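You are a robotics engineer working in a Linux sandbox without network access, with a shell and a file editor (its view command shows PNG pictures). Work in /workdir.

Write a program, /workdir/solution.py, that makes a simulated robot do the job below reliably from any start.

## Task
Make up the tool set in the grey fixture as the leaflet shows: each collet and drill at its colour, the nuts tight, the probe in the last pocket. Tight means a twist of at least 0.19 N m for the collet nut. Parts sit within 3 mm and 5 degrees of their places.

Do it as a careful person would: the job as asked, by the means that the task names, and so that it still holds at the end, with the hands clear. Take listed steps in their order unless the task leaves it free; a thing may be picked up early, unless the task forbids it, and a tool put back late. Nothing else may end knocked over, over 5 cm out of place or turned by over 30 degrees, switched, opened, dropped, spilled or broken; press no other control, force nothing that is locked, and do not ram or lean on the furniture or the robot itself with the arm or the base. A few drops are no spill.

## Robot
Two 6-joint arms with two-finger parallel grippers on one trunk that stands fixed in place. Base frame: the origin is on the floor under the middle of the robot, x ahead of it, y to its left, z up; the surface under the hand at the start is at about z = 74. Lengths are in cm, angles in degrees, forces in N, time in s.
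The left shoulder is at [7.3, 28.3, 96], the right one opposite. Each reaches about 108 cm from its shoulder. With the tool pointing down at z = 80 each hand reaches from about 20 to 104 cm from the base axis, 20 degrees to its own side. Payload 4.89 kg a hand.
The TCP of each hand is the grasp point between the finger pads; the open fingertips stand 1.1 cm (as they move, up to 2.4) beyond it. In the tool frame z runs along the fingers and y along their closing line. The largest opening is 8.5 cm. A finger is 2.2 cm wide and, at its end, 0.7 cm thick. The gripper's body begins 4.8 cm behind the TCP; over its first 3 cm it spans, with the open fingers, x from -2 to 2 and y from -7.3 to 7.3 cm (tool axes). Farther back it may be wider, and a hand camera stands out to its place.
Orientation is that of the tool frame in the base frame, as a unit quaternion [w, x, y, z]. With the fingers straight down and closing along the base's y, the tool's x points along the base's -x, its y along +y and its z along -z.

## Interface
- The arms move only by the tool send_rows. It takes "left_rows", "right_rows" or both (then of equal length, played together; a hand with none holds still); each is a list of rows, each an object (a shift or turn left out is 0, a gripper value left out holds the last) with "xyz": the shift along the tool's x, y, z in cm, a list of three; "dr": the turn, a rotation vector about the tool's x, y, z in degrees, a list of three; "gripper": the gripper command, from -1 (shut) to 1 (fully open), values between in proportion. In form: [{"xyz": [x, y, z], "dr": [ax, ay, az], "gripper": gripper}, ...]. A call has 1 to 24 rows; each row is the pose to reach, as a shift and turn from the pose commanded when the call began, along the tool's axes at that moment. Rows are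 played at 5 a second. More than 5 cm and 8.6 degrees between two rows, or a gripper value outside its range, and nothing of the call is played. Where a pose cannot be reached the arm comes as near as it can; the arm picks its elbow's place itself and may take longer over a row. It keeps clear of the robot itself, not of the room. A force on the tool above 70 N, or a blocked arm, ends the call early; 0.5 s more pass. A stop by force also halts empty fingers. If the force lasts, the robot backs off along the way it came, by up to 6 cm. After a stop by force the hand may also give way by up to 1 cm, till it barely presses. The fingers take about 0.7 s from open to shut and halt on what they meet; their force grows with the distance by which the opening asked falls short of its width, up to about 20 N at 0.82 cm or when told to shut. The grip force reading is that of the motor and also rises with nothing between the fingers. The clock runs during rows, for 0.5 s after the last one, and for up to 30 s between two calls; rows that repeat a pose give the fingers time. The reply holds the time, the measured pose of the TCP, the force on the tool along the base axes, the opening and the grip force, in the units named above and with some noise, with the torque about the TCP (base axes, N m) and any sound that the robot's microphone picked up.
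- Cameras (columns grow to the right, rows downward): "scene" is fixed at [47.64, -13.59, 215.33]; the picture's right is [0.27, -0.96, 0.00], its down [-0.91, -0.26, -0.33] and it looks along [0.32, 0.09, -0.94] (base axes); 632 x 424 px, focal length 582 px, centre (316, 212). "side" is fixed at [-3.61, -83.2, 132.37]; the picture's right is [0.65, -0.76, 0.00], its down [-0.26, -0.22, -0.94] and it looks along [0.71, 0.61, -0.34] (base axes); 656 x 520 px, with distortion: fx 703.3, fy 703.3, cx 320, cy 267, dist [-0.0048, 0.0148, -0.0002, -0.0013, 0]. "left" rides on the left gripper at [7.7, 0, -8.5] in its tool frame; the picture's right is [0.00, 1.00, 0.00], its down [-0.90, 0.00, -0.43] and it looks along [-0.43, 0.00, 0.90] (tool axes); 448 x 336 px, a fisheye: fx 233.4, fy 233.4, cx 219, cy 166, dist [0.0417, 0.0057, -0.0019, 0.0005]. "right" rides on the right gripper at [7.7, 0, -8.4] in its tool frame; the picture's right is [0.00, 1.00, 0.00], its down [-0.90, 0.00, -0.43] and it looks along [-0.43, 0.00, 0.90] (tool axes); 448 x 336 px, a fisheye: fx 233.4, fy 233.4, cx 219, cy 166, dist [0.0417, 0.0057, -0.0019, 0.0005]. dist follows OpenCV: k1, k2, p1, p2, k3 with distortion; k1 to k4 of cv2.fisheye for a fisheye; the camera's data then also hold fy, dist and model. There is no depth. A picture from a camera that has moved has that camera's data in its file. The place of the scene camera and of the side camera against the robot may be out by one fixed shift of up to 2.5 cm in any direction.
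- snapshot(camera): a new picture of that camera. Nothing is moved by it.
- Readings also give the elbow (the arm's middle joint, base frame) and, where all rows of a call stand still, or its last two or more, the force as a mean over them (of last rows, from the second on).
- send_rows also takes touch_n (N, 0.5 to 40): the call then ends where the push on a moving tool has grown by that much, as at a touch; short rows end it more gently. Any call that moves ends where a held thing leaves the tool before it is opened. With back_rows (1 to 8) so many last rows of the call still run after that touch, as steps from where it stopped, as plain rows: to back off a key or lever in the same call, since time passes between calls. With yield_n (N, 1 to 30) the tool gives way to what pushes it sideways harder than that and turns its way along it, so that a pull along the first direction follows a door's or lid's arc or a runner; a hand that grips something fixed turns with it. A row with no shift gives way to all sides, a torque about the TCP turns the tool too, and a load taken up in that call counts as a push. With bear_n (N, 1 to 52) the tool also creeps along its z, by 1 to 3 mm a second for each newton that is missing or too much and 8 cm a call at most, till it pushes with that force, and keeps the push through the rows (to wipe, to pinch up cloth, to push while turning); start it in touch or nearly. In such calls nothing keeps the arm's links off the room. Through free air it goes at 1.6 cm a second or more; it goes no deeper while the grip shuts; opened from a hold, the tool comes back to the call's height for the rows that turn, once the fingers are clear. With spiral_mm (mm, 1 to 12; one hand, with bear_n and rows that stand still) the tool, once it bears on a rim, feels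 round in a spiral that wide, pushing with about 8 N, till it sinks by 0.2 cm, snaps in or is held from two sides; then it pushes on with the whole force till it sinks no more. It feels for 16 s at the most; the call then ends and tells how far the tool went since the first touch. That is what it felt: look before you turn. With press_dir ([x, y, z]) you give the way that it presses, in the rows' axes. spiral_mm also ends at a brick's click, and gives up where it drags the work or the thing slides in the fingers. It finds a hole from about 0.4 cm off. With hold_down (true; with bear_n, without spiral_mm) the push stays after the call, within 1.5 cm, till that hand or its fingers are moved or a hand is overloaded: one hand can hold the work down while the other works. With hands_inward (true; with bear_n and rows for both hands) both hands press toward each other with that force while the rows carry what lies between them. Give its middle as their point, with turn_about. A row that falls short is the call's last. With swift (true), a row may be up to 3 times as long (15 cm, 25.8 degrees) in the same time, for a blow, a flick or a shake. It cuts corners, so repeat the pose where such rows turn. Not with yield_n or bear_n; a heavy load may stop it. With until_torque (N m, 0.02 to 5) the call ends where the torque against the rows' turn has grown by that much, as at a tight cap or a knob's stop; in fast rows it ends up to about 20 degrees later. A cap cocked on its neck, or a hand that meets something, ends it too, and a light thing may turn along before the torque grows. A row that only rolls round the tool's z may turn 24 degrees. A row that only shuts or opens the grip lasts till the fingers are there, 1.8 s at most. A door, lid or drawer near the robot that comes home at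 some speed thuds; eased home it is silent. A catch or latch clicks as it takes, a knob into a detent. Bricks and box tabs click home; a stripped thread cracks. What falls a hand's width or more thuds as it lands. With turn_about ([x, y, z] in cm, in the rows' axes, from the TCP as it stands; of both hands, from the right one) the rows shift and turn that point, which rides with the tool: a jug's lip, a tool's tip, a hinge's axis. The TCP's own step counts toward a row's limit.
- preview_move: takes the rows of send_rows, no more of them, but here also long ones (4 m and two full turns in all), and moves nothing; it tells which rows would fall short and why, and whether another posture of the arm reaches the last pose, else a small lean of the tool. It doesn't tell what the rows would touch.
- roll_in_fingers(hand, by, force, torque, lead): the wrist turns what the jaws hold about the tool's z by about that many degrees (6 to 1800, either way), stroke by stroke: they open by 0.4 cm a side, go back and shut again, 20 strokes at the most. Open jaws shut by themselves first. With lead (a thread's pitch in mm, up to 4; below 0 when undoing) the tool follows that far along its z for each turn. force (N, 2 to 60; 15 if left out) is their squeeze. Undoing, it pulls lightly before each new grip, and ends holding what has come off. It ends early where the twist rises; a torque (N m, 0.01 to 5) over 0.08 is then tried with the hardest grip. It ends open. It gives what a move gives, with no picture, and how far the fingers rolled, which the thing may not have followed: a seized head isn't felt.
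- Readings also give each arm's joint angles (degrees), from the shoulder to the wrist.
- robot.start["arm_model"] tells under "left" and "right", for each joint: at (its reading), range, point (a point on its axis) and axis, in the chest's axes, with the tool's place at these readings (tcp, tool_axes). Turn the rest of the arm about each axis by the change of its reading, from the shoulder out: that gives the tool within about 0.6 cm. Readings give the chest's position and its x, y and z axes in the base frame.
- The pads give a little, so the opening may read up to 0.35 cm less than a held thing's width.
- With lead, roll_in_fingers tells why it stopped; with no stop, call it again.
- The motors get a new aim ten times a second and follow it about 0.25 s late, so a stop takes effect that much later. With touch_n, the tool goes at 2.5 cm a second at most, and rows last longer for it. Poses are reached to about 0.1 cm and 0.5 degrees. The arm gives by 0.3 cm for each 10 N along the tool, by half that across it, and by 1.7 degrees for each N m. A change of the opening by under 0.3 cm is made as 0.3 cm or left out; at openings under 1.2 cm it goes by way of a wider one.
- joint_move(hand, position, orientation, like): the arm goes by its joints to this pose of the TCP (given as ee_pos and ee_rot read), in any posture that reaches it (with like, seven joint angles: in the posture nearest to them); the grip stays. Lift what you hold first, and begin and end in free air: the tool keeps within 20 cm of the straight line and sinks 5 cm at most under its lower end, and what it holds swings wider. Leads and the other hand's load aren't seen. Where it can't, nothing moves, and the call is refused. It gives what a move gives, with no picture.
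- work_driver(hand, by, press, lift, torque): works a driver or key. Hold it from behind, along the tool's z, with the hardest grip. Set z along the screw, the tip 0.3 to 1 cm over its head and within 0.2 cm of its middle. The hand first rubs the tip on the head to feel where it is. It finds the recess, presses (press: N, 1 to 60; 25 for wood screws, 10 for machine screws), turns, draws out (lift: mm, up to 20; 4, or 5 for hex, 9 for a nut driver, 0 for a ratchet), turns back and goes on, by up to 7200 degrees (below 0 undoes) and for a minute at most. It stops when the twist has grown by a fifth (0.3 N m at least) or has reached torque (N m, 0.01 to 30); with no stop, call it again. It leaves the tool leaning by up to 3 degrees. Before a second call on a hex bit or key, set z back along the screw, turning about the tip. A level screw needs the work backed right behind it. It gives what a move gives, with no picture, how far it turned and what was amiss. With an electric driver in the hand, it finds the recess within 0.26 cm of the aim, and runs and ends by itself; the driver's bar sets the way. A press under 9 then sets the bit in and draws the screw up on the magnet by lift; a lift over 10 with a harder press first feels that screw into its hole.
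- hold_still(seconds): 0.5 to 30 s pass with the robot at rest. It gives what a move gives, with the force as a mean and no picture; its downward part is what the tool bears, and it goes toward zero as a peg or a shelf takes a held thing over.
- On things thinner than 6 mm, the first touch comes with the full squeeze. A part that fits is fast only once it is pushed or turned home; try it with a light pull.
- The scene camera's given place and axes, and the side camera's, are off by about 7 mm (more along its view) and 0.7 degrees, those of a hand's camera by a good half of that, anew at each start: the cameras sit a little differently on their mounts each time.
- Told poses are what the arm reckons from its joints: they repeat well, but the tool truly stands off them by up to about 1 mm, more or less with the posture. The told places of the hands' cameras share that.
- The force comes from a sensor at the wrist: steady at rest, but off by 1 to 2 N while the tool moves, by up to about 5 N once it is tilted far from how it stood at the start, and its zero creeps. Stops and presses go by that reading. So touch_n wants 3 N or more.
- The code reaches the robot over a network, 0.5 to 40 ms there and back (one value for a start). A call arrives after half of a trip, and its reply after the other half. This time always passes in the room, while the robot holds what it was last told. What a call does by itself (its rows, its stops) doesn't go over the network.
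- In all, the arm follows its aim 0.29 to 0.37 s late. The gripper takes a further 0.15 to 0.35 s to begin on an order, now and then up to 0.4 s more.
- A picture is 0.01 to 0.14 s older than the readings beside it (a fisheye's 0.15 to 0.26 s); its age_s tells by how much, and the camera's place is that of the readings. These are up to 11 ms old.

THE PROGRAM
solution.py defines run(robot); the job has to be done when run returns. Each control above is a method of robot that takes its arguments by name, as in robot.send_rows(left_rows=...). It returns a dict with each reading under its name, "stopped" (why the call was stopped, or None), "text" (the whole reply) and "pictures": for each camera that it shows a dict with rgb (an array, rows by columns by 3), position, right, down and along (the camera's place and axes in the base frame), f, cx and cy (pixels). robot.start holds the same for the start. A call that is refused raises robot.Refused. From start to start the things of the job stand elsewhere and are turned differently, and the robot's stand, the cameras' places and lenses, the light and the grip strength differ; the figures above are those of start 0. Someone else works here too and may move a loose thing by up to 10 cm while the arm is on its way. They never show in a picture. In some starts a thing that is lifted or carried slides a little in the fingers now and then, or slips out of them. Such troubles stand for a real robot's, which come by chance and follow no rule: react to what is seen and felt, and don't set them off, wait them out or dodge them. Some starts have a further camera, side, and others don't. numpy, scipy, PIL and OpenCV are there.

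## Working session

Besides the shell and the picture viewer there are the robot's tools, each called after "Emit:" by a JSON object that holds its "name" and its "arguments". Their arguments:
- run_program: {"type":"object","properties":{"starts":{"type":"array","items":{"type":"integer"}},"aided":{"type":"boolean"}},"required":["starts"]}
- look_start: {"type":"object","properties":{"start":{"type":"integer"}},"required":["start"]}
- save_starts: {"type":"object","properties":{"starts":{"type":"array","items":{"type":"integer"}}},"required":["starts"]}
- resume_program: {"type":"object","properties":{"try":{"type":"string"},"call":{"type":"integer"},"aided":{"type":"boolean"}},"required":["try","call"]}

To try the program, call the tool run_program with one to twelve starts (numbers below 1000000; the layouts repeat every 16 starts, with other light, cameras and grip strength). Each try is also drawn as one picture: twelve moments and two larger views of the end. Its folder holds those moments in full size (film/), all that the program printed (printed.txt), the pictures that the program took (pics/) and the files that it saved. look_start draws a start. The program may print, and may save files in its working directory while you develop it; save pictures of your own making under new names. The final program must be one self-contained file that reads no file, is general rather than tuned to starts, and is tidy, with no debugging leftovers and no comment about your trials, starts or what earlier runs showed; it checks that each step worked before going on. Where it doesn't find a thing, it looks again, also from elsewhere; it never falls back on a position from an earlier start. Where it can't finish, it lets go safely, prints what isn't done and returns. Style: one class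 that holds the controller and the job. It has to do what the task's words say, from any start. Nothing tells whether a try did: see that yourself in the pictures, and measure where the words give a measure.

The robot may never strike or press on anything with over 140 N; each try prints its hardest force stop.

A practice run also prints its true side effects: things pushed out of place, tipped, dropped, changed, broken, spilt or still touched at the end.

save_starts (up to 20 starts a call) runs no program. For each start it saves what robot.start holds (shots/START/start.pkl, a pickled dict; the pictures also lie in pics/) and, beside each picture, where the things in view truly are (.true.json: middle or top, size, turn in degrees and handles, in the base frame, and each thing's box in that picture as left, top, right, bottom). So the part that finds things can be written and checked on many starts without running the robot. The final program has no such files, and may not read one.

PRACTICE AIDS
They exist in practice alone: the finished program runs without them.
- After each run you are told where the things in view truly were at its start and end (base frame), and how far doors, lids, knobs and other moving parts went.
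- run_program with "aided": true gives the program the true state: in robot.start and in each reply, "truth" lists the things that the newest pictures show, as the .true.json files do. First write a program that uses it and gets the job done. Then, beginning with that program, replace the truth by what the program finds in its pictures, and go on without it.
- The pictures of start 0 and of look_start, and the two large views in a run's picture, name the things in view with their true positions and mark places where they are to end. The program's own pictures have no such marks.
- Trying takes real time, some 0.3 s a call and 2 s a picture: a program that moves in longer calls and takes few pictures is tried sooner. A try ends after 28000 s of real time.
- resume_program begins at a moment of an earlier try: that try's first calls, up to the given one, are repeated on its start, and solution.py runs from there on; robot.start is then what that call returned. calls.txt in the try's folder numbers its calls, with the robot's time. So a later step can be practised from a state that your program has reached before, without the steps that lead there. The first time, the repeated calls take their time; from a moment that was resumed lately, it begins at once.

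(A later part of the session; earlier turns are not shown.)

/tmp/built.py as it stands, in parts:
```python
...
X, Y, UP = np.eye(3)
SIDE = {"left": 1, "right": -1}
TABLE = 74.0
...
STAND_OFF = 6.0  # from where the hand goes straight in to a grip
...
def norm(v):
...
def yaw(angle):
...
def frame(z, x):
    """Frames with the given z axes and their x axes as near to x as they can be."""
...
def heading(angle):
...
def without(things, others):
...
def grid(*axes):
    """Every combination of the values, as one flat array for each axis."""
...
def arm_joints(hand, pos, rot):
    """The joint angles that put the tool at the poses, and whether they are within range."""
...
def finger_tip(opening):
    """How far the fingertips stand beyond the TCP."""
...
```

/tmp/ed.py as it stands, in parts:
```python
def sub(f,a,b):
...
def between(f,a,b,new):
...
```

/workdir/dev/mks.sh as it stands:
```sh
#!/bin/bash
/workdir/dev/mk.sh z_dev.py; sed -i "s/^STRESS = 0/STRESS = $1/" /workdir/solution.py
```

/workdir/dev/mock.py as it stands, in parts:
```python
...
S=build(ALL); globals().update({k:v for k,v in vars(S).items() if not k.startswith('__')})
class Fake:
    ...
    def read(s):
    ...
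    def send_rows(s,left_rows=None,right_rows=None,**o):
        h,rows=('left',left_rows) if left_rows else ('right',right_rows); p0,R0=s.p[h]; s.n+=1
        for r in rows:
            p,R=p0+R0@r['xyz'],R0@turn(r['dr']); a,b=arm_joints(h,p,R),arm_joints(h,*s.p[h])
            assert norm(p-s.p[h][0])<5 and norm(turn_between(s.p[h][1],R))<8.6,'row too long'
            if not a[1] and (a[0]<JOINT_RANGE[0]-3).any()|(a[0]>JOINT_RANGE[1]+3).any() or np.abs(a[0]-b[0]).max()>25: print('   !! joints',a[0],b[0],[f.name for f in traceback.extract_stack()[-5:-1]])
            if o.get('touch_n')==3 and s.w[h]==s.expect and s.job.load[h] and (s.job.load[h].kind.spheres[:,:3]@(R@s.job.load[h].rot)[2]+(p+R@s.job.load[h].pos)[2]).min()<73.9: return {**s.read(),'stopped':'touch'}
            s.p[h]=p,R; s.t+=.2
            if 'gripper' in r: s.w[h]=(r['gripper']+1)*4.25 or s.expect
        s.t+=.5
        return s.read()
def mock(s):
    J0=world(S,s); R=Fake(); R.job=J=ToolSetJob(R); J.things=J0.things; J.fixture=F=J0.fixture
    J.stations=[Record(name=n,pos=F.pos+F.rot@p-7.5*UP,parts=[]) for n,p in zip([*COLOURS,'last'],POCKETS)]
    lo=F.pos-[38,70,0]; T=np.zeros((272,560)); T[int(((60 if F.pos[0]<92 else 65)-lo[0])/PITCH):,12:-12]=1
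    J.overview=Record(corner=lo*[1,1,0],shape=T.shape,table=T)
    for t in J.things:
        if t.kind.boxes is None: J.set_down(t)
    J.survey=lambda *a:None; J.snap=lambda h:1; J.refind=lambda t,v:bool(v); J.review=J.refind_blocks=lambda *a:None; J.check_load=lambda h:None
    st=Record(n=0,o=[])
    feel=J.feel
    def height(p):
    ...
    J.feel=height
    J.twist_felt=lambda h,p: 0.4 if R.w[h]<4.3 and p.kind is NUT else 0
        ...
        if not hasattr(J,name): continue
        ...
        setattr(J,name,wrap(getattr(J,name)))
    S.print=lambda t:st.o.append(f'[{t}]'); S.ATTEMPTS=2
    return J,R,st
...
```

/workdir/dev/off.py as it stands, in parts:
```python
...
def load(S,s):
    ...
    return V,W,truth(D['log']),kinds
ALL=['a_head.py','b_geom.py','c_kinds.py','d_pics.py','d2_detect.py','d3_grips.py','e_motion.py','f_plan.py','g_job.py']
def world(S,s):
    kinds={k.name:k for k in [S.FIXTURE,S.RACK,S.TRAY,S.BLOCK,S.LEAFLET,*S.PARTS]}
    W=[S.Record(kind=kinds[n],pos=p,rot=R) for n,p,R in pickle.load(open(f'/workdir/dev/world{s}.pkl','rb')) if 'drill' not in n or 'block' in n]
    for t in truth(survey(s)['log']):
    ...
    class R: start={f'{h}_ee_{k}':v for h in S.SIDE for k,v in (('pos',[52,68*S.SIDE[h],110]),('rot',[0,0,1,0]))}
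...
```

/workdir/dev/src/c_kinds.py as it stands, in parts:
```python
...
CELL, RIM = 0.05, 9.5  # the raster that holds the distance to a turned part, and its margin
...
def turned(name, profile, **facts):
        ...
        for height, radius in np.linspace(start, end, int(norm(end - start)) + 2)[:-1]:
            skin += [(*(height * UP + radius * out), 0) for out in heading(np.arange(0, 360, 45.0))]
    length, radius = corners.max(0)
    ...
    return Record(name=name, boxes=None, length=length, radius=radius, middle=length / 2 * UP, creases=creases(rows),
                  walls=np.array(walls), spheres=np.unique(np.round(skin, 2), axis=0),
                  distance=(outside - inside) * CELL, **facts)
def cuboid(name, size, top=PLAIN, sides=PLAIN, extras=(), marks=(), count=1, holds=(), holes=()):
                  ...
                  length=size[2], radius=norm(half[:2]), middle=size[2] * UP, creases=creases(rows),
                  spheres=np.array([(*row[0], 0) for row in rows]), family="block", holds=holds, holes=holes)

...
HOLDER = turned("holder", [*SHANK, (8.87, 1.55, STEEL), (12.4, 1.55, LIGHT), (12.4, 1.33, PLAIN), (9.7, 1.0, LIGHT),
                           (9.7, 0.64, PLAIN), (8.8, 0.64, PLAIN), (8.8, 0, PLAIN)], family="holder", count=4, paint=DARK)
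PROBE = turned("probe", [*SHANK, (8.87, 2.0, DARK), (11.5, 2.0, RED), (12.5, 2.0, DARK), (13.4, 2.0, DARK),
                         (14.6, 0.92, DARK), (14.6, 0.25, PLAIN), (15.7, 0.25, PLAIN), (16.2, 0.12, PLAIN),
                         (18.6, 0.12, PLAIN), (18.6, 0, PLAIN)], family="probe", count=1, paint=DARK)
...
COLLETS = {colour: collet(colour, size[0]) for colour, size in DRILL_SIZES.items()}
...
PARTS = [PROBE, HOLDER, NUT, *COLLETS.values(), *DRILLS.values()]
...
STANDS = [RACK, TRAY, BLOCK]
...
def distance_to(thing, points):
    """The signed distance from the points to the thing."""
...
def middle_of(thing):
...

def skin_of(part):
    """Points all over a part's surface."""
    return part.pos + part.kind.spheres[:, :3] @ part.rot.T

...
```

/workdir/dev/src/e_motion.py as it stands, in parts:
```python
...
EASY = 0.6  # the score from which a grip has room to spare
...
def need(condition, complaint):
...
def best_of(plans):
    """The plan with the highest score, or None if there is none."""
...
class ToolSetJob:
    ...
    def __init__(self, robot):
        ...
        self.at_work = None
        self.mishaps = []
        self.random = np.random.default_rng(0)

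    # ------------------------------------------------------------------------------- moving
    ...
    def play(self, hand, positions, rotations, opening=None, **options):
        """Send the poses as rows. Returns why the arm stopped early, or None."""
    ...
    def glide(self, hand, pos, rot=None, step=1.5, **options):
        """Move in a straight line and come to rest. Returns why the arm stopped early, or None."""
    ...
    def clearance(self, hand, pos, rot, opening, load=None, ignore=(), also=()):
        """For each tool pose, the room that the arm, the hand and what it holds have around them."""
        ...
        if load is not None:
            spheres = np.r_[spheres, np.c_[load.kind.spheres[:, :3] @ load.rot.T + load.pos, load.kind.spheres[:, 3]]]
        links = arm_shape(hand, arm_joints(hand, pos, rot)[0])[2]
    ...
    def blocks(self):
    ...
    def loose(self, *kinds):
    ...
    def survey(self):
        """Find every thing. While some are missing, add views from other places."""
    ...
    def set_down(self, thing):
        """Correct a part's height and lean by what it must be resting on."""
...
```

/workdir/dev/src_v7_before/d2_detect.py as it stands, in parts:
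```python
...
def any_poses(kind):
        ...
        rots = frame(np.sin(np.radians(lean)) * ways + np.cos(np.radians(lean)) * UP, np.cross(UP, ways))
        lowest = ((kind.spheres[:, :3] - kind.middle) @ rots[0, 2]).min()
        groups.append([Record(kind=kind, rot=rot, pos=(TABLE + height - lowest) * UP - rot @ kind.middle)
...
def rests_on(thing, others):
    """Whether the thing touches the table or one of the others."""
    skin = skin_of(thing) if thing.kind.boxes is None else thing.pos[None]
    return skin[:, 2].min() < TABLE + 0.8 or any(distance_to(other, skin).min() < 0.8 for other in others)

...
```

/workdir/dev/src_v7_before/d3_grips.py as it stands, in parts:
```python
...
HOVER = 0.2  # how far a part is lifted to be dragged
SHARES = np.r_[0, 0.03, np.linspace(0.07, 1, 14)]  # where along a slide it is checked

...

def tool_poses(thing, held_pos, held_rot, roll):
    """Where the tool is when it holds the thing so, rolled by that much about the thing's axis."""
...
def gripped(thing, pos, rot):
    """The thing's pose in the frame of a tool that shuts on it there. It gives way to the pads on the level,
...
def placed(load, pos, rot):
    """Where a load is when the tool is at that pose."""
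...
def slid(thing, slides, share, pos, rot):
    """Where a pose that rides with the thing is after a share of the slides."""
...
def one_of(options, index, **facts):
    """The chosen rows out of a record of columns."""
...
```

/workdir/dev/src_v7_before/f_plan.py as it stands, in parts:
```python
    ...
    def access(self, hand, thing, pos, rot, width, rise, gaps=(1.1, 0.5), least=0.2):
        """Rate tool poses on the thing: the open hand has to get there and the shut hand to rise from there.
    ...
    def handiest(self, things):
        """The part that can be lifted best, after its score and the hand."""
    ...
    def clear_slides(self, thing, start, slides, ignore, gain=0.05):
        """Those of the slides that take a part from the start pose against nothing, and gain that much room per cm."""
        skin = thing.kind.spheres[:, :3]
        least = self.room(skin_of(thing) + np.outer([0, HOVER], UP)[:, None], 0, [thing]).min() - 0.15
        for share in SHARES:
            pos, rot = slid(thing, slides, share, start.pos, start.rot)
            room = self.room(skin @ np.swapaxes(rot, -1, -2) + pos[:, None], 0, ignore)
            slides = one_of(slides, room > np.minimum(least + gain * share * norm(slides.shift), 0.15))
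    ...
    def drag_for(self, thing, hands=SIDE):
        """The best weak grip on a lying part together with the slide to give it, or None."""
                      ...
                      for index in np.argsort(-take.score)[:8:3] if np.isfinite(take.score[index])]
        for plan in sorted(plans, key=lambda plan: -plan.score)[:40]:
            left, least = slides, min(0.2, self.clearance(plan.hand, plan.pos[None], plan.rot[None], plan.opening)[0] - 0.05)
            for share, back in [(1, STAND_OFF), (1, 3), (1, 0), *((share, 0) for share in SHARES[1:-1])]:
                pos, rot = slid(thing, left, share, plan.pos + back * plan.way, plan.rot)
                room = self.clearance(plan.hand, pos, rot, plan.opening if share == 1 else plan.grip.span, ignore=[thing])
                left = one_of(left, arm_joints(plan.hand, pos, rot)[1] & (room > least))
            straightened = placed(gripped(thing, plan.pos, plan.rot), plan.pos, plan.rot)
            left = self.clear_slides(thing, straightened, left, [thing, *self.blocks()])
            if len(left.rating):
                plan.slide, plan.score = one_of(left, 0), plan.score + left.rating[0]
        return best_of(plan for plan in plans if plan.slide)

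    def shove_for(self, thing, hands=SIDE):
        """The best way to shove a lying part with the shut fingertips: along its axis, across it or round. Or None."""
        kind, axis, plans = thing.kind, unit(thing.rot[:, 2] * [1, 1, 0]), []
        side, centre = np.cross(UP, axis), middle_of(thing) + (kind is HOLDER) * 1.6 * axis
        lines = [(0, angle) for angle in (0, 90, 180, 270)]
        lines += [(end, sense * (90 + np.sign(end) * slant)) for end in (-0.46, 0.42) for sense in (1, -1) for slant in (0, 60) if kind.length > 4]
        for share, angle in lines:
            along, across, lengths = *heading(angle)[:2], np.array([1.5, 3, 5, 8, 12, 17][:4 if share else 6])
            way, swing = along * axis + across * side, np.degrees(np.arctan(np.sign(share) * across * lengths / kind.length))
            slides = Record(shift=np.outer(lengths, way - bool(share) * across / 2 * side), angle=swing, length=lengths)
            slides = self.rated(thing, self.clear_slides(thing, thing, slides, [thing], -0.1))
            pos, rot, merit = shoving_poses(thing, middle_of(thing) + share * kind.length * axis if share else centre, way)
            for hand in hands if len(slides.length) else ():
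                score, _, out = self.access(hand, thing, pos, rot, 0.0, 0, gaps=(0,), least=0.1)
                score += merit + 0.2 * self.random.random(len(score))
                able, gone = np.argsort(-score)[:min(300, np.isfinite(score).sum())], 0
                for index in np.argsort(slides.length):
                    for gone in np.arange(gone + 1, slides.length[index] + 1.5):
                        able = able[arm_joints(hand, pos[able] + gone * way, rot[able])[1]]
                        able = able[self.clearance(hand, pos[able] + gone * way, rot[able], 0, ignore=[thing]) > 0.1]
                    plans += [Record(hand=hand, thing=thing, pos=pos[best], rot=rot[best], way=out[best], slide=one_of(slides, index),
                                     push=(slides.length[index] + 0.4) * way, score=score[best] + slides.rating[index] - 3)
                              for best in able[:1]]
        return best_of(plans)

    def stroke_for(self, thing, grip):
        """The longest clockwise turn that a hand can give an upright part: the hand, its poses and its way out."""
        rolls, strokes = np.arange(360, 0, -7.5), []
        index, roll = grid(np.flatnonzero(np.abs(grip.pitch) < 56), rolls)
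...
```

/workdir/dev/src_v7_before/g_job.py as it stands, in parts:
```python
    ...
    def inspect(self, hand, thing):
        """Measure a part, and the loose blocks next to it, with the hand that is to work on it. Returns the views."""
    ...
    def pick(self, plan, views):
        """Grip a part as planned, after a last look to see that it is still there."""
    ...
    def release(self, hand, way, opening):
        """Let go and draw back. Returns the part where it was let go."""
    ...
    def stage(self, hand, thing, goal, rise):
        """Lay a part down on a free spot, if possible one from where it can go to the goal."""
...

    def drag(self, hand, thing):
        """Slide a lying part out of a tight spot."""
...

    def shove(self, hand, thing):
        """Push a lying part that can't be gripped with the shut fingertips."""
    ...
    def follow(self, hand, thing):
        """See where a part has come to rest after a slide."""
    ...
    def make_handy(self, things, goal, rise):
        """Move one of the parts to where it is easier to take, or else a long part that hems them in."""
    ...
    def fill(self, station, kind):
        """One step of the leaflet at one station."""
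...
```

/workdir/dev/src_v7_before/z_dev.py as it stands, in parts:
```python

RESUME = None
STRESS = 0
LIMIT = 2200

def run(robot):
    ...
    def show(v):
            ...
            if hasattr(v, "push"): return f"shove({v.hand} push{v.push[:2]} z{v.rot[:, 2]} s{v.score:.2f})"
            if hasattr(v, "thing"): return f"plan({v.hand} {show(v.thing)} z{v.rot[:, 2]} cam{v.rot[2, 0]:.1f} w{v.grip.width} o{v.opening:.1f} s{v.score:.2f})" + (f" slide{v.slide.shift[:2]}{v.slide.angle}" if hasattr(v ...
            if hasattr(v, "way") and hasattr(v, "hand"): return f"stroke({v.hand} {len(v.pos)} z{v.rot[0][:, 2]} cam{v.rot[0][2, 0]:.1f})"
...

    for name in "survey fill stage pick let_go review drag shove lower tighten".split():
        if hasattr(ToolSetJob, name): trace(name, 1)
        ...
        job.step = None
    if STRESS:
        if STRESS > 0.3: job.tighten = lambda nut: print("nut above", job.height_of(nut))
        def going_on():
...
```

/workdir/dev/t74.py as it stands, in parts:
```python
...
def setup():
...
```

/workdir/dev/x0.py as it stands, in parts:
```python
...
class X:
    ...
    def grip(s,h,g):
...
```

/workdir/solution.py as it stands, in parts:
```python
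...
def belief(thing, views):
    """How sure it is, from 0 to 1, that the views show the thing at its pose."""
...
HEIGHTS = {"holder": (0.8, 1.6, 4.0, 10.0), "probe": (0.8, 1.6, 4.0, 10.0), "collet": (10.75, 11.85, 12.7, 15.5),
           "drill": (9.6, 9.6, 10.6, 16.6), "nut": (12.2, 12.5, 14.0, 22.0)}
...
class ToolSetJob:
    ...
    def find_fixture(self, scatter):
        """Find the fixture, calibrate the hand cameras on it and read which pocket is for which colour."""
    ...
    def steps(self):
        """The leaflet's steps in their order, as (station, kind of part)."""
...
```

```bash
cd /workdir/dev; python3 - <<'E'
from ed import *
sub('c_kinds.py','spheres=np.array([(*row[0], 0) for row in rows]), ','skin=np.array([row[0] for row in rows]), ')
sub('c_kinds.py','skin += [(*(height * UP + radius * out), 0) for out in heading(np.arange(0, 360, 45.0))]','skin += list(height * UP + radius * heading(np.arange(0, 360, 45.0)))')
sub('c_kinds.py','spheres=np.unique(np.round(skin, 2), axis=0)','skin=np.unique(np.round(skin, 2), axis=0)')
sub('c_kinds.py','''def skin_of(part):
    """Points all over a part's surface."""
    return part.pos + part.kind.spheres[:, :3] @ part.rot.T''','''def skin_of(thing):
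    """Points all over a part's surface, or along a block's edges."""
    return thing.pos + thing.kind.skin @ thing.rot.T''')
sub('d2_detect.py','kind.spheres[:, :3] - kind.middle','kind.skin - kind.middle')
sub('d2_detect.py','skin = skin_of(thing) if thing.kind.boxes is None else thing.pos[None]\n','skin = skin_of(thing)\n')
sub('e_motion.py','spheres = np.r_[spheres, np.c_[load.kind.spheres[:, :3] @ load.rot.T + load.pos, load.kind.spheres[:, 3]]]','spheres = np.r_[spheres, np.pad(skin_of(load), ((0, 0), (0, 1)))]')
sub('f_plan.py','''        skin = thing.kind.spheres[:, :3]
''','')
sub('f_plan.py','room = self.room(skin @ np.swapaxes','room = self.room(thing.kind.skin @ np.swapaxes')

sub('d3_grips.py','''def tool_poses(''','''def stand_poses(stand):
    """Tool poses whose pads take a stand by its long sides, and how wide it is."""
    length, width, height = 2 * stand.kind.boxes[0, 1]
    site, pitch, side = grid(np.linspace(-1, 1, 11) * (length / 2 - 1.5), np.radians(np.arange(-60, 61, 15)), (1, -1))
    rot = stand.rot @ frame(np.outer(np.sin(pitch), X) - np.outer(np.cos(pitch), UP), np.outer(side, X))
    tip = np.outer(site, stand.rot[:, 0]) + np.outer(np.maximum(height - 1.2, 0.35 + 1.1 * np.abs(np.sin(pitch))), UP)
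    return stand.pos + tip - finger_tip(width) * rot[:, :, 2], rot, width


def tool_poses(''')
sub('d3_grips.py','''SHARES = ''','''BUDGE = 4.0  # how far a stand may be slid out of the way
SHARES = ''')

between('f_plan.py','''        for plan in sorted(plans, key=lambda plan: -plan.score)[:40]:''','''    def shove_for''','''        for plan in sorted(plans, key=lambda plan: -plan.score)[:40]:
            straightened = placed(gripped(thing, plan.pos, plan.rot), plan.pos, plan.rot)
            left = self.clear_slides(thing, straightened, self.within_reach(plan, slides, [thing]), [thing, *self.blocks()])
            if len(left.rating):
                plan.slide, plan.score = one_of(left, 0), plan.score + left.rating[0]
        return best_of(plan for plan in plans if plan.slide)

    def within_reach(self, plan, slides, riding):
        """Those of the slides that the hand can make in the planned grip, and then let go and leave."""
        least = min(0.2, self.clearance(plan.hand, plan.pos[None], plan.rot[None], plan.opening)[0] - 0.05)
        for share, back in [(1, STAND_OFF), (1, 3), (1, 0), *((share, 0) for share in SHARES[1:-1])]:
            pos, rot = slid(plan.thing, slides, share, plan.pos + back * plan.way, plan.rot)
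            room = self.clearance(plan.hand, pos, rot, plan.opening if share == 1 else plan.grip.span, ignore=riding)
            slides = one_of(slides, arm_joints(plan.hand, pos, rot)[1] & (room > least))
        return slides

    def budge_for(self, stand, part):
        """The best grip on a loose stand together with a short slide that takes it off a part, or None."""
        if distance_to(stand, skin_of(part)).min() > 4 or any(norm(stand.pos - pos) < BUDGE + 1 for pos in self.budged):
            return None
        riding = [stand, *(other for other in self.loose(*PARTS) if distance_to(stand, other.pos - 0.2 * UP) < 0)]
        x, y, angle = grid(np.arange(-4, 4.1, 0.8), np.arange(-4, 4.1, 0.8), np.arange(-18.0, 19, 6))
        slides = one_of(Record(shift=np.outer(x, X) + np.outer(y, Y), angle=angle), np.hypot(x, y) <= BUDGE)
        slides, plans = self.clear_slides(stand, stand, slides, riding), []
        pos, rot = slid(stand, slides, 1, stand.pos, stand.rot)
        gaps = distance_to(part, stand.kind.skin @ np.swapaxes(rot, -1, -2) + pos[:, None]).min(1, initial=RIM)
        slides.rating = gaps - distance_to(part, skin_of(stand)).min() - 0.06 * np.abs(slides.angle)
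        slides = one_of(slides, np.argsort(-slides.rating)[:(slides.rating > 1).sum()])
        pos, rot, width = stand_poses(stand)
        for hand in SIDE:
            score, opening, way = self.access(hand, stand, pos, rot, width, 0)
            for index in np.argsort(-score)[:min(12, np.isfinite(score).sum())]:
                plan = Record(hand=hand, thing=stand, grip=Record(span=width), pos=pos[index], rot=rot[index],
                              opening=opening[index], way=way[index])
                left = self.within_reach(plan, slides, riding)
                if len(left.rating):
                    plans.append(Record(**vars(plan), slide=one_of(left, 0), score=score[index] + left.rating[0]))
        return best_of(plans)

''')
between('g_job.py','''    def drag(self, hand, thing):''','''    def shove(''','''    def slide(self, plan, views):
        """Grip a thing and slide it over the table as planned."""
        hand = plan.hand
        self.pick(plan, views)
        shares = np.r_[np.linspace(0, 1, int(max(norm(plan.slide.shift) / 0.5, abs(plan.slide.angle) / 3)) + 2), 1]
        pos, rot = slid(plan.thing, plan.slide, shares, *self.aim[hand])
        self.play(hand, pos, rot, touch_n=15)
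        self.glide(hand, self.aim[hand][0] - 1.5 * UP, step=0.3, touch_n=3)
        self.release(hand, self.aim[hand][1] @ plan.rot.T @ plan.way, plan.opening)

    def drag(self, hand, thing):
        """Slide a lying part out of a tight spot."""
        views = self.inspect(hand, thing)
        plan = self.drag_for(thing, [hand])
        need(plan, f"no grip on the {thing.kind.name}")
        self.slide(plan, views)
        self.set_down(thing)
        self.follow(hand, thing)

    def budge(self, plan, part):
        """Slide a stand a little way off a part that it hems in, and look at everything anew."""
        views = self.inspect(plan.hand, plan.thing)
        self.budged.append(plan.thing.pos)
        self.mishaps.append((middle_of(part), np.eye(3)))
        self.slide(plan, views)
        self.survey()

''')
sub('e_motion.py','''        self.mishaps = []
''','''        self.mishaps = []
        self.budged = []
''')
E
sed -n '/def make_handy/,/steps$/p' src/g_job.py
sed -i 's/kind\.spheres\[:,:3\]/kind.skin/g' mock.py mockdrop.py
python3 - <<'E'
s=open('/workdir/dev/off.py').read()
s=s.replace("W=[S.Record(kind=kinds[n],pos=p,rot=R) for n,p,R in pickle.load(open(f'/workdir/dev/world{s}.pkl','rb')) if","W=[S.Record(kind=kinds[n],pos=p,rot=R@S.yaw(90.*(n in('tray','drill block')))) for n,p,R in pickle.load(open(f'/workdir/dev/world{s}.pkl','rb')) if")
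open('/workdir/dev/off.py','w').write(s)
E
```

```text
    def make_handy(self, things, goal, rise):
        """Move one of the parts to where it is easier to take, or else a long part that hems them in."""
        score, hand, thing = self.handiest(things)
        if score < EASY:
            lying = [thing for thing in things if abs(thing.rot[2, 2]) < 0.5]
            drag = best_of(map(self.drag_for, lying))
            skins = np.concatenate([skin_of(thing) for thing in things])
            beside = self.handiest([other for other in without(self.loose(HOLDER, PROBE), things) if distance_to(other, skins).min() < 2.5])
            if beside[0] > EASY and not (drag and drag.score > 1):
                score, hand, thing = beside
            elif drag and (drag.score > -2 or np.isfinite(score)):
                return self.drag(drag.hand, drag.thing)
            elif not np.isfinite(score) and (plan := best_of([drag, *map(self.shove_for, lying)])):
                return (self.drag if plan is drag else self.shove)(plan.hand, plan.thing)
        need(np.isfinite(score), f"no grip on the {things[0].kind.name}")
        return self.stage(hand, thing, Record(**{**vars(goal), "kind": thing.kind}), rise)

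    # -------------------------------------------------------------------------------- steps
```

```bash
cd /workdir/dev; python3 - <<'E'
from ed import *
between('g_job.py','''    def make_handy(''','''    # -------------------------------------------------------------------------------- steps''','''    def make_handy(self, things, goal, rise):
        """Move one of the parts to where it is easier to take, or else a long part or a stand that hems them in."""
        score, hand, thing = self.handiest(things)
        if score < EASY:
            lying = [thing for thing in things if abs(thing.rot[2, 2]) < 0.5]
            drag = best_of(map(self.drag_for, lying))
            ease = drag.score if drag else -np.inf
            skins = np.concatenate([skin_of(thing) for thing in things])
            beside = self.handiest([other for other in without(self.loose(HOLDER, PROBE), things)
                                    if distance_to(other, skins).min() < 2.5])
            if beside[0] > EASY and ease <= 1:
                score, hand, thing = beside
            elif drag and (ease > -0.5 or np.isfinite(score)):
                return self.drag(drag.hand, drag.thing)
            elif not np.isfinite(score):
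                if plan := best_of(self.budge_for(stand, part) for stand in self.loose(*STANDS) for part in things):
                    return self.budge(plan)
                if plan := drag if ease > -2 else best_of([drag, *map(self.shove_for, lying)]):
                    return (self.drag if plan is drag else self.shove)(plan.hand, plan.thing)
        need(np.isfinite(score), f"no grip on the {things[0].kind.name}")
        return self.stage(hand, thing, Record(**{**vars(goal), "kind": thing.kind}), rise)

''')
sub('g_job.py','def budge(self, plan, part):','def budge(self, plan):')
sub('g_job.py','self.mishaps.append((middle_of(part), np.eye(3)))','self.mishaps.append((middle_of(plan.part), np.eye(3)))')
sub('f_plan.py','plan = Record(hand=hand, thing=stand, grip','plan = Record(hand=hand, thing=stand, part=part, grip')
s=open('mock.py').read()
s=s.replace("    S.print=lambda","""    bd=J.budge
    def budge(p):
        B=p.thing; b0=Record(**vars(B)); riding=[o for o in J.loose(*PARTS) if distance_to(B,o.pos-.2*UP)<0]; p.grip.width=p.grip.span
        st.o.append(f'budge({B.kind.name}{p.slide.shift[:2]}{p.slide.angle:.0f})'); bd(p); B.pos[2]=TABLE
        if B.rot[:,0]@b0.rot[:,0]<0: B.rot=yaw(180.)@B.rot
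        for o in riding: o.pos=B.pos+B.rot@b0.rot.T@(o.pos-b0.pos)
    J.budge=budge
    S.print=lambda""").replace("s.job.load[h].kind.spheres[:,:3]","s.job.load[h].kind.skin")
open('mock.py','w').write(s)
E
cat > t74b.py <<'E'
from t74 import *
J,R,st,t=setup(); t0=time.time()
try: J.fill(J.stations[2],COLLETS['green'])
except Trouble as e: print('FAIL',e)
print(' '.join(st.o),time.time()-t0)
E
python3 t74b.py; ./par.sh dev/mockstuck.py "[2,27,57]" 300
```

```text
|c budge(drill block[-4. -0.]18) r15/5.7 drag r99/-0.5 l-60/1.7 30.171470403671265
2 yellow drill [ -6. -28.] 180 18s budge(drill block[-0.  4.]0) r15/5.4 budge(rack[-0. -4.]0) r0/5.2 stage r90/-0.1 r75/0.7
57 red drill [ -8. -21.] 158 56s drag r90/-2.5 drag r90/-2.0 budge(rack[-0. -4.]6) r0/4.7 budge(drill block[-1.6  3.2]0) l-15/4.6 r-75/0.5
27 red drill [  4. -33.] 125 112s drag r90/-1.8 drag r90/-1.3 drag r90/-1.2 drag r90/-1.3 drag r90/-1.1 drag r90/-1.1 drag r-90/-0.6 drag r90/-0.7 FAIL no way to fetch the red drill
```

```bash
cd /workdir/dev; python3 - <<'E'
from ed import *
sub('f_plan.py','np.arange(-18.0, 19, 6)','np.arange(-12.0, 13, 6)')
sub('z_dev.py','''    if STRESS:
        if STRESS > 0.3''','''    if ADOPT:
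        job.opening = {h: robot.start[h + "_grip_width"] for h in SIDE}
        job.find_fixture(0); todo = []
        for i, (station, kind) in enumerate(job.steps()):
            if i in ADOPT[0]: station.parts.append(Record(kind=kind, pos=station.pos + HEIGHTS[kind.family][0] * UP, rot=np.eye(3)))
            else: todo.append((station, kind))
        job.mishaps = [(np.array(ADOPT[1]), np.eye(3))]; job.survey()
        job.clear_out = lambda: None; job.steps = lambda: todo[:ADOPT[2]]
    if STRESS:
        if STRESS > 0.3''')
sub('z_dev.py','RESUME = None\n','RESUME = None\nADOPT = None\n')
sub('z_dev.py','drag shove lower','drag shove budge lower')
sub('z_dev.py','''w{v.grip.width}''','''w{v.grip.span:.2f}''')
E
./mk.sh z_dev.py; sed -i 's/^ADOPT = None/ADOPT = ([0,1,2,3,4,5,7], [84.6,-10.7,75.], 2)/' ../solution.py; awk '{print $1,$2,$4}' ../runs/025_start74/calls.txt | sed -n '420,520p' | awk '{printf "%s:%s:%s ", $1,$2,substr($3,1,2)}'
```

```text
2087 /workdir/solution.py
420:1121.1:sn 421:1146.9:se 422:1147.0:sn 423:1149.2:se 424:1149.2:sn 425:1151.6:se 426:1151.6:sn 427:1162.6:se 428:1162.6:sn 429:1165.1:se 430:1165.1:sn 431:1167.2:se 432:1167.2:sn 433:1169.9:se 434:1170.0:sn 435:1172.6:se 436:1172.7:sn 437:1175.2:se 438:1175.2:sn 439:1185.6:se 440:1189.6:se 441:1189.6:sn 442:1192.7:se 443:1192.7:sn 444:1197.8:se 445:1203.3:se 446:1204.2:se 447:1204.3:sn 448:1205.7:se 449:1208.8:se 450:1211.0:se 451:1212.5:se 452:1216.2:se 453:1216.2:sn 454:1218.2:se 455:1221.2:se 456:1222.5:se 457:1224.4:se 458:1226.5:se 459:1228.2:se 460:1233.1:se 461:1234.8:se 462:1246.8:se 463:1248.6:se 464:1254.1:se 465:1258.0:se 466:1260.3:se 467:1265.5:se 468:1266.4:se 469:1271.2:se 470:1271.2:sn 471:1274.0:se 472:1274.1:sn 473:1276.9:se 474:1276.9:sn 475:1280.0:se 476:1280.0:sn 477:1282.8:se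 478:1282.8:sn 479:1285.3:se 480:1285.3:sn 481:1287.5:se 482:1287.6:sn 483:1290.0:se 484:1290.0:sn 485:1291.8:se 486:1297.3:se 487:1298.4:se 488:1303.0:se 489:1303.0:sn 490:1305.9:se 491:1305.9:sn 492:1308.3:se 493:1308.4:sn 494:1311.4:se 495:1311.4:sn 496:1314.5:se 497:1314.5:sn 498:1316.9:se 499:1317.0:sn 500:1319.2:se 501:1319.2:sn 502:1321.7:se 503:1321.7:sn 504:1347.2:se 505:1347.3:sn 506:1349.7:se 507:1349.8:sn 508:1352.0:se 509:1352.1:sn 510:1363.3:se 511:1363.3:sn 512:1365.4:se 513:1365.4:sn 514:1367.9:se 515:1368.0:sn 516:1370.7:se 517:1370.7:sn 518:1373.0:se 519:1373.1:sn 520:1375.6:se 
```

Emit:
{"name": "resume_program", "arguments": {"try": "025_start74", "call": 519, "aided": true}}

```text
start 74: the program crashed; ended at 1373 s after 0 calls; force stops 0; side effects: none; picture: runs/026_start74/film.png
truly, at the start (base frame, cm): collet holder middle [62.4, 20.6, 76.2], turned -176.0 degrees; red-topped collet middle [84.4, 4.4, 75.7], turned 37.0 degrees; red-banded drill middle [79.7, -12.5, 79.0], turned -102.0 degrees; collet holder middle [89.0, 21.6, 76.2], turned 23.0 degrees; blue-topped collet middle [73.9, 12.2, 75.7], turned 20.0 degrees; blue-banded drill middle [77.6, -22.3, 79.2], turned -102.0 degrees; collet holder middle [87.4, 37.4, 76.2], turned 156.0 degrees; green-topped collet middle [77.5, 2.0, 76.2], turned -90.0 degrees; green-banded drill middle [80.8, -7.7, 79.5], turned -102.0 degrees; collet holder middle [79.9, -44.5, 76.2], turned 157.0 degrees; yellow-topped collet middle [82.5, 9.1, 75.7], turned -173.0 degrees; yellow-banded drill middle [78.7, -17.4, 79.7], turned -102.0 degrees; setting probe middle [101.6, -37.0, 76.1], turned 61.0 degrees; collet nut middle [65.8, 9.4, 75.1], turned -92.0 degrees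; collet nut middle [69.5, 2.2, 75.1], turned 47.0 degrees; collet nut middle [67.7, -8.7, 75.1], turned 170.0 degrees
truly, at the end (base frame, cm): collet holder middle [90.0, 13.0, 81.0], turned -91.0 degrees; red-topped collet middle [90.0, 13.0, 86.5], turned 21.0 degrees; red-banded drill middle [79.7, -12.5, 79.0], turned -102.0 degrees; collet holder middle [90.0, -11.0, 81.0], turned -90.0 degrees; blue-topped collet middle [90.0, 4.9, 86.5], turned 14.0 degrees; blue-banded drill middle [77.6, -22.3, 79.2], turned -102.0 degrees; collet holder middle [90.0, 4.9, 81.0], turned -91.0 degrees; green-topped collet middle [84.6, -10.7, 75.1], turned 27.0 degrees; green-banded drill middle [80.8, -7.7, 79.5], turned -102.0 degrees; collet holder middle [90.0, -3.1, 81.0], turned -89.0 degrees; yellow-topped collet middle [90.0, -11.0, 86.5], turned -176.0 degrees; yellow-banded drill middle [78.7, -17.4, 79.7], turned -102.0 degrees; setting probe middle [101.6, -37.0, 76.1], turned 61.0 degrees; collet nut middle [65.8, 9.4, 75.1], turned -92.0 degrees; collet nut middle [69.5, 2.2, 75.1], turned 47.0 degrees; collet nut middle [67.7, -8.7, 75.1], turned 170.0 degrees
Traceback (most recent call last):
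  File "solution.py", line 1949, in run
    dice = np.random.default_rng(int(robot.start["pictures"]["scene"]["rgb"].sum()))
                                     ~~~~~~~~~~~~~~~~~~~~~~~^^^^^^^^^
KeyError: 'scene'
```

```bash
cd /workdir/dev; python3 - <<'E'
from ed import *
sub('z_dev.py','int(robot.start["pictures"]["scene"]["rgb"].sum())','int(robot.start["pictures"]["scene"]["rgb"].sum()) if STRESS else 0')
E
./mk.sh z_dev.py; sed -i 's/^ADOPT = None/ADOPT = ([0,1,2,3,4,5,7], [84.6,-10.7,75.], 2)/' ../solution.py
```

```text
2087 /workdir/solution.py
```

Emit:
{"name": "resume_program", "arguments": {"try": "025_start74", "call": 518, "aided": true}}

```text
start 74: the program crashed; ended at 1433 s after 38 calls; force stops 0; side effects: none; picture: runs/027_start74/film.png
truly, at the start (base frame, cm): collet holder middle [62.4, 20.6, 76.2], turned -176.0 degrees; red-topped collet middle [84.4, 4.4, 75.7], turned 37.0 degrees; red-banded drill middle [79.7, -12.5, 79.0], turned -102.0 degrees; collet holder middle [89.0, 21.6, 76.2], turned 23.0 degrees; blue-topped collet middle [73.9, 12.2, 75.7], turned 20.0 degrees; blue-banded drill middle [77.6, -22.3, 79.2], turned -102.0 degrees; collet holder middle [87.4, 37.4, 76.2], turned 156.0 degrees; green-topped collet middle [77.5, 2.0, 76.2], turned -90.0 degrees; green-banded drill middle [80.8, -7.7, 79.5], turned -102.0 degrees; collet holder middle [79.9, -44.5, 76.2], turned 157.0 degrees; yellow-topped collet middle [82.5, 9.1, 75.7], turned -173.0 degrees; yellow-banded drill middle [78.7, -17.4, 79.7], turned -102.0 degrees; setting probe middle [101.6, -37.0, 76.1], turned 61.0 degrees; collet nut middle [65.8, 9.4, 75.1], turned -92.0 degrees; collet nut middle [69.5, 2.2, 75.1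], turned 47.0 degrees; collet nut middle [67.7, -8.7, 75.1], turned 170.0 degrees
truly, at the end (base frame, cm): collet holder middle [90.0, 13.0, 81.0], turned -91.0 degrees; red-topped collet middle [90.0, 13.0, 86.5], turned 21.0 degrees; red-banded drill middle [79.7, -12.5, 79.0], turned -102.0 degrees; collet holder middle [90.0, -11.0, 81.0], turned -90.0 degrees; blue-topped collet middle [90.0, 4.9, 86.5], turned 14.0 degrees; blue-banded drill middle [77.6, -22.3, 79.2], turned -102.0 degrees; collet holder middle [90.0, 4.9, 81.0], turned -91.0 degrees; green-topped collet middle [84.6, -10.7, 75.1], turned 27.0 degrees; green-banded drill middle [80.8, -7.7, 79.5], turned -102.0 degrees; collet holder middle [90.0, -3.1, 81.0], turned -89.0 degrees; yellow-topped collet middle [90.0, -11.0, 86.5], turned -176.0 degrees; yellow-banded drill middle [78.7, -17.4, 79.7], turned -102.0 degrees; setting probe middle [101.6, -37.0, 76.1], turned 61.0 degrees; collet nut middle [65.8, 9.4, 75.1], turned -92.0 degrees; collet nut middle [69.5, 2.2, 75.1], turned 47.0 degrees; collet nut middle [67.7, -8.7, 75.1], turned 170.0 degrees
Traceback (most recent call last):
  File "solution.py", line 2063, in run
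    job.find_fixture(0); todo = []
    ~~~~~~~~~~~~~~~~^^^
  File "solution.py", line 1159, in find_fixture
    need(belief(fixture, views) > 0.65, "the fixture doesn't look as it should")
    ~~~~^^^^^^^^^^^^^^^^^^^^^^^^^^^^^^^^^^^^^^^^^^^^^^^^^^^^^^^^^^^^^^^^^^^^^^^^
  File "solution.py", line 925, in need
    raise Trouble(complaint)
<run_path>.Trouble: the fixture doesn't look as it should
```

```bash
cd /workdir/runs; cut -c1-200 027*/out.txt | tail -70
```

```text
(no output)
```

```bash
cd /workdir/dev; cat > mka.sh <<'E'
#!/bin/bash
/workdir/dev/mk.sh z_dev.py; sed -i "s/^ADOPT = None/ADOPT = $1/; s/need(belief(fixture, views) > 0.65/need(belief(fixture, views) > 0.3/" /workdir/solution.py
E
chmod +x mka.sh; ./mka.sh "([0,1,2,3,4,5,7], [84.6,-10.7,75.], 2)"
```

```text
2087 /workdir/solution.py
```

Emit:
{"name": "resume_program", "arguments": {"try": "025_start74", "call": 518, "aided": true}}

```text
start 74: the program ran to its end; ended at 2211 s after 360 calls; force stops 0; side effects: none; picture: runs/028_start74/film.png
truly, at the start (base frame, cm): collet holder middle [62.4, 20.6, 76.2], turned -176.0 degrees; red-topped collet middle [84.4, 4.4, 75.7], turned 37.0 degrees; red-banded drill middle [79.7, -12.5, 79.0], turned -102.0 degrees; collet holder middle [89.0, 21.6, 76.2], turned 23.0 degrees; blue-topped collet middle [73.9, 12.2, 75.7], turned 20.0 degrees; blue-banded drill middle [77.6, -22.3, 79.2], turned -102.0 degrees; collet holder middle [87.4, 37.4, 76.2], turned 156.0 degrees; green-topped collet middle [77.5, 2.0, 76.2], turned -90.0 degrees; green-banded drill middle [80.8, -7.7, 79.5], turned -102.0 degrees; collet holder middle [79.9, -44.5, 76.2], turned 157.0 degrees; yellow-topped collet middle [82.5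, 9.1, 75.7], turned -173.0 degrees; yellow-banded drill middle [78.7, -17.4, 79.7], turned -102.0 degrees; setting probe middle [101.6, -37.0, 76.1], turned 61.0 degrees; collet nut middle [65.8, 9.4, 75.1], turned -92.0 degrees; collet nut middle [69.5, 2.2, 75.1], turned 47.0 degrees; collet nut middle [67.7, -8.7, 75.1], turned 170.0 degrees
truly, at the end (base frame, cm): collet holder middle [90.0, 13.0, 81.0], turned -91.0 degrees; red-topped collet middle [90.0, 13.0, 86.5], turned 21.0 degrees; red-banded drill middle [90.0, 13.0, 88.0], turned -61.0 degrees; collet holder middle [90.0, -11.0, 81.0], turned -90.0 degrees; blue-topped collet middle [90.0, 4.9, 86.5], turned 14.0 degrees; blue-banded drill middle [75.2, -22.5, 79.2], turned -91.0 degrees; collet holder middle [90.0, 4.9, 81.0], turned -91.0 degrees; green-topped collet middle [90.0, -3.0, 86.5], turned -52.0 degrees; green-banded drill middle [75.5, -7.5, 79.5], turned -91.0 degrees; collet holder middle [90.0, -3.1, 81.0], turned -89.0 degrees; yellow-topped collet middle [90.0, -11.0, 86.5], turned -176.0 degrees; yellow-banded drill middle [75.3, -17.5, 79.7], turned -91.0 degrees; setting probe middle [101.6, -37.0, 76.1], turned 61.0 degrees; collet nut middle [65.8, 9.4, 75.1], turned -92.0 degrees; collet nut middle [69.5, 2.2, 75.1], turned 47.0 degrees; collet nut middle [67.7, -8.7, 75.1], turned 170.0 degrees
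```

```bash
cd /workdir/runs; cut -c1-200 028*/out.txt | tail -70
```

```text
    red drill[ 79.76 -12.47  79.05]t1 err[0.06 0.03 0.05]t0 b0.79
    yellow drill[ 78.67 -17.34  79.8 ]t0 err[-0.03  0.06  0.1 ]t0 b0.65
    green drill[80.8  -7.6  79.59]t1 err[0.   0.1  0.09]t0 b0.67
      truth [('blue-banded drill', [77.6, -22.3, 79.2], 0), ('blue-banded drill', [77.6, -22.3, 79.2], 0)]
    rummage #94 cpu40 [[ 84.6 -10.7  75. ]] missing ['blue drill']
      truth [('blue-banded drill', [77.6, -22.3, 79.2], 0), ('blue-banded drill', [77.6, -22.3, 79.2], 0)]
    take_stock #138 cpu74 [] missing []
    blue drill[ 77.62 -22.23  79.38]t1 err[0.02 0.07 0.18]t0 b0.43
START 1373.0
#138 t1664 fill green green collet
  #138 t1664 budge plan(right drill block[ 79.17 -14.94  77.4 ]t0 z[ 0.05  0.25 -0.97] cam0.3 w5.00 o7.2 s5.41) slide[-4. -0.]12.0
    #143 refind drill block[ 79.14 -14.96  77.4 ]t0 b0.90 n2
    #143 t1686 pick plan(right drill block[ 79.14 -14.96  77.4 ]t0 z[ 0.05  0.25 -0.97] cam0.3 w5.00 o7.2 s5.41) slide[-4. -0.]12.0 [_,_]
      #147 refind drill block[ 79.24 -14.95  77.4 ]t0 b0.77 n1
      #147 refind drill block[ 79.16 -14.96  77.4 ]t0 b0.86 n3
    #152 stopped in row 3 (right hand): the force on the tool chang
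    -> release drill block[ 75.36 -14.95  77.43]t0
    #154 t1711 survey 
    take_stock #197 cpu104 [] missing ['blue drill']
    drill block[ 75.35 -14.94  77.4 ]t0 b0.77
    yellow drill[ 75.31 -17.38  79.76]t0 err[0.01 0.12 0.06]t0 b0.67
    red drill[ 75.4  -12.4   79.05]t0 err[-0.    0.1   0.05]t0 b0.80
    green drill[75.45 -7.44 79.6 ]t1 err[-0.05  0.06  0.1 ]t0 b0.66
      truth [('blue-banded drill', [75.2, -22.5, 79.2], 0), ('blue-banded drill', [75.2, -22.5, 79.2], 0)]
    rummage #209 cpu116 [[ 84.57 -10.78  75.26]] missing ['blue drill']
      truth [('blue-banded drill', [75.2, -22.5, 79.2], 0), ('blue-banded drill', [75.2, -22.5, 79.2], 0)]
    rummage #221 cpu127 [[89.96 -3.   74.  ]] missing ['blue drill']
      truth [('blue-banded drill', [75.2, -22.5, 79.2], 0), ('blue-banded drill', [75.2, -22.5, 79.2], 0)]
    take_stock #267 cpu158 [] missing []
    blue drill[ 75.27 -22.41  79.35]t1 err[0.07 0.09 0.15]t0 b0.41
  #267 t1966 drag right green collet[ 84.66 -10.74  75.24]t91 err[ 0.06 -0.04  0.14]t83
    #273 refind green collet[ 84.63 -10.73  75.24]t91 err[ 0.03 -0.03  0.14]t83 b0.56 n2
    #273 t1996 pick plan(right green collet[ 84.63 -10.73  75.24]t91 err[ 0.03 -0.03  0.14]t83 z[ 0.23  0.11 -0.97] cam-0.2 w4.16 o6.4 s0.27) slide[ -3.06 -14.92]-24.0 [_,_]
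      #276 refind green collet[ 84.7  -10.66  75.24]t91 err[0.1  0.04 0.14]t83 b0.53 n1
      #276 refind green collet[ 84.6  -10.72  75.23]t90 err[ 0.   -0.02  0.13]t83 b0.53 n3
    #282 stopped in row 3 (right hand): the force on the tool chang
    -> release green collet[ 81.44 -25.89  75.33]t90 err[ 0.44 -0.29  0.23]t83
    #289 refind green collet[ 81.09 -25.58  75.13]t90 err[0.09 0.02 0.03]t83 b0.73 n2
  #289 t2035 stage right green collet[ 81.09 -25.58  75.13]t90 err[0.09 0.02 0.03]t83 green collet[89.96 -3.   87.6 ]t0 err[ 8.96 22.6  12.5 ]t83 3.65
    #294 refind green collet[ 81.01 -25.6   75.12]t89 err[ 0.01 -0.    0.02]t83 b0.75 n2
    #294 t2045 pick plan(right green collet[ 81.01 -25.6   75.12]t89 err[ 0.01 -0.    0.02]t83 z[-0.09  0.04 -0.99] cam0.0 w2.44 o3.4 s1.01) [_,_]
      #298 refind green collet[ 81.03 -25.67  75.12]t89 err[ 0.03 -0.07  0.02]t83 b0.86 n1
      #298 refind green collet[ 81.04 -25.6   75.07]t86 err[ 0.04  0.   -0.03]t83 b0.78 n3
    #304 load False green collet[ 83.97 -45.    78.2 ]t90 err[-0.03  0.   -0.  ]t87 w2.44
    #305 stopped in row 11 (right hand): the force on the tool chan
    -> release green collet[ 84.01 -45.01  75.16]t90 err[-0.09  0.39  0.06]t83
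  #312 refind green collet[ 84.21 -45.43  75.11]t85 err[ 0.11 -0.03  0.01]t83 b0.69 n2
  #312 t2086 pick plan(right green collet[ 84.21 -45.43  75.11]t85 err[ 0.11 -0.03  0.01]t83 z[ 0.41  0.03 -0.91] cam0.4 w2.44 o4.6 s1.81) [_,_]
    #315 refind green collet[ 84.13 -45.35  75.11]t85 err[0.03 0.05 0.01]t83 b0.86 n1
    #315 refind green collet[ 84.17 -45.39  75.09]t83 err[ 0.07  0.01 -0.01]t83 b0.74 n3
  #319 t2099 lower right green collet[89.96 -3.   87.6 ]t0 err[ 5.76 42.5  10.5 ]t83 3.65
    #322 load False green collet[89.9  -3.01 91.1 ]t0 err[0.   0.09 0.  ]t1 w2.44
    -> release green collet[89.97 -3.01 87.58]t0 err[-0.03 -0.01  1.08]t0
  -> lower green collet[89.97 -3.01 87.58]t0 err[-0.03 -0.01  1.08]t0
  #329 stopped in row 22 (right hand): the force on the tool chan
  #330 feel True above 0.01 green collet[89.96 -3.   86.51]t0 err[-0.04  0.    0.01]t0 F-0.8,-0.1
#330 t2127 fill red red drill
  #336 refind red collet[90.06 13.05 86.5 ]t0 err[ 0.06  0.05 -0.  ]t0 b0.89 n2
  #341 refind red drill[ 75.39 -12.39  79.  ]t0 err[-0.01  0.11 -0.  ]t0 b0.77 n2
  #341 t2165 pick plan(right red drill[ 75.39 -12.39  79.  ]t0 err[-0.01  0.11 -0.  ]t0 z[ 0.64  0.   -0.77] cam-0.6 w0.60 o2.8 s2.79) [_,_]
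    #344 refind red drill[ 75.55 -12.39  79.  ]t0 err[ 0.15  0.11 -0.  ]t0 b0.85 n1
    #344 refind red drill[ 75.41 -12.39  79.  ]t0 err[ 0.01  0.11 -0.  ]t0 b0.79 n3
  #348 t2182 lower right red drill[89.96 13.   88.  ]t0 err[14.56 25.4   5.1 ]t0 7.00
    #350 load False red drill[89.89 13.03 95.01]t0 err[-0.01  0.03  0.01]t0 w0.59
    -> release red drill[90.02 13.   88.  ]t0 err[ 0.02 -0.   -0.  ]t0
  -> lower red drill[90.02 13.   88.  ]t0 err[ 0.02 -0.   -0.  ]t0
  #357 stopped in row 16 (right hand): the force on the tool chan
  #358 feel True above -0.06 red drill[89.96 13.   87.94]t0 err[-0.04  0.   -0.06]t0 F-0.6,-0.2
#358 t2204 let_go 
END calls 360 sim 2210.9 real 322 cpu 196 mem 391
```

```bash
cd /workdir; cat dev/pic.py; grep -h "drill\[.* b0" runs/02[24]*/out.txt | grep -v refind | awk '{print $1, $NF}' | sort | awk '{a[$1]=a[$1]" "substr($2,3)} END{for(k in a) print k, a[k]}'; python3 - <<'E'
import pickle,glob
L=pickle.load(open(glob.glob('/workdir/runs/028*/log.pkl')[0],'rb'))
print([(l['n'],l['by'][-4]) for l in L if l['name']=='snapshot' and 'take_stock' in l['by']])
E
```

```text
# pic.py RUNDIR n1 n2 ... : snapshots with the believed things drawn in
import sys; sys.path.insert(0,'/workdir/dev')
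from off import *
S=build(ALL); globals().update({k:v for k,v in vars(S).items() if not k.startswith('__')})
KINDS={k.name:k for k in [FIXTURE,RACK,TRAY,BLOCK,LEAFLET,*PARTS]}
def logof(run): return pickle.load(open(glob.glob(f'/workdir/runs/{run}*/log.pkl')[0],'rb'))
def un(t): return Record(kind=KINDS[t[0]],pos=t[1],rot=t[2]) if t and t[0] in KINDS else None
def viewof(l):
    pic=dict(l['pic']); pic['rgb']=cv2.imdecode(pic['rgb'],-1); h=l['args']['camera']
    v=make_view(pic,h,l['read'][h+'_grip_width']); remount(v,l['mount'][h])
    v.things=[un(t) for t in l['things'] if un(t)]; shade(v,[t for t in v.things if t.kind.boxes is not None])
    v.load=None; v.colour=pic["rgb"]/255
    if l['load'][h]:
        w,x,y,z=l['read'][h+'_ee_rot']; R=Rotation.from_quat([x,y,z,w]).as_matrix(); t=un(l['load'][h])
        v.load=Record(kind=t.kind,pos=l['read'][h+'_ee_pos']+R@t.pos,rot=R@t.rot)
    return v
if __name__=='__main__':
    L=logof(sys.argv[1]); ims=[]
    P=[l for l in L if 'pic' in l and l['args']['camera']!='scene']
    if len(sys.argv)<3: print([(l['n'],l['by'][-4:-1]) for l in P[16:]]); sys.exit()
    for n in sys.argv[2:]:
        l=[l for l in P if l['n']==abs(int(n))][0]; v=viewof(l)
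        ims.append(overlay(S,v,(v.things+[v.load]*bool(v.load))*(int(n)>0),2 if len(sys.argv)<7 else 1))
    sheet(ims,min(len(ims),2 if len(sys.argv)<7 else 3))
red  .75 .78 .80 .80 .80 .80 .81 .83 .83 .85 .85 .86
yellow  .66 .68 .69 .71 .71 .72 .72 .73 .73 .74 .75 .76
green  .60 .61 .62 .69 .69 .69 .72 .72 .72 .73 .73 .78
blue  .50 .52 .58 .59 .61 .63 .66 .66 .67 .68 .69 .70
[(78, 'look_around'), (80, 'look_around'), (82, 'look_around'), (134, 'look_around'), (136, 'look_around'), (138, 'look_around'), (193, 'look_around'), (195, 'look_around'), (197, 'look_around'), (263, 'look_around'), (265, 'look_around'), (267, 'look_around')]
```

```bash
cd /workdir; python3 dev/pic.py 028 -78 -80 -82 -136
```

```text
(no output)
```

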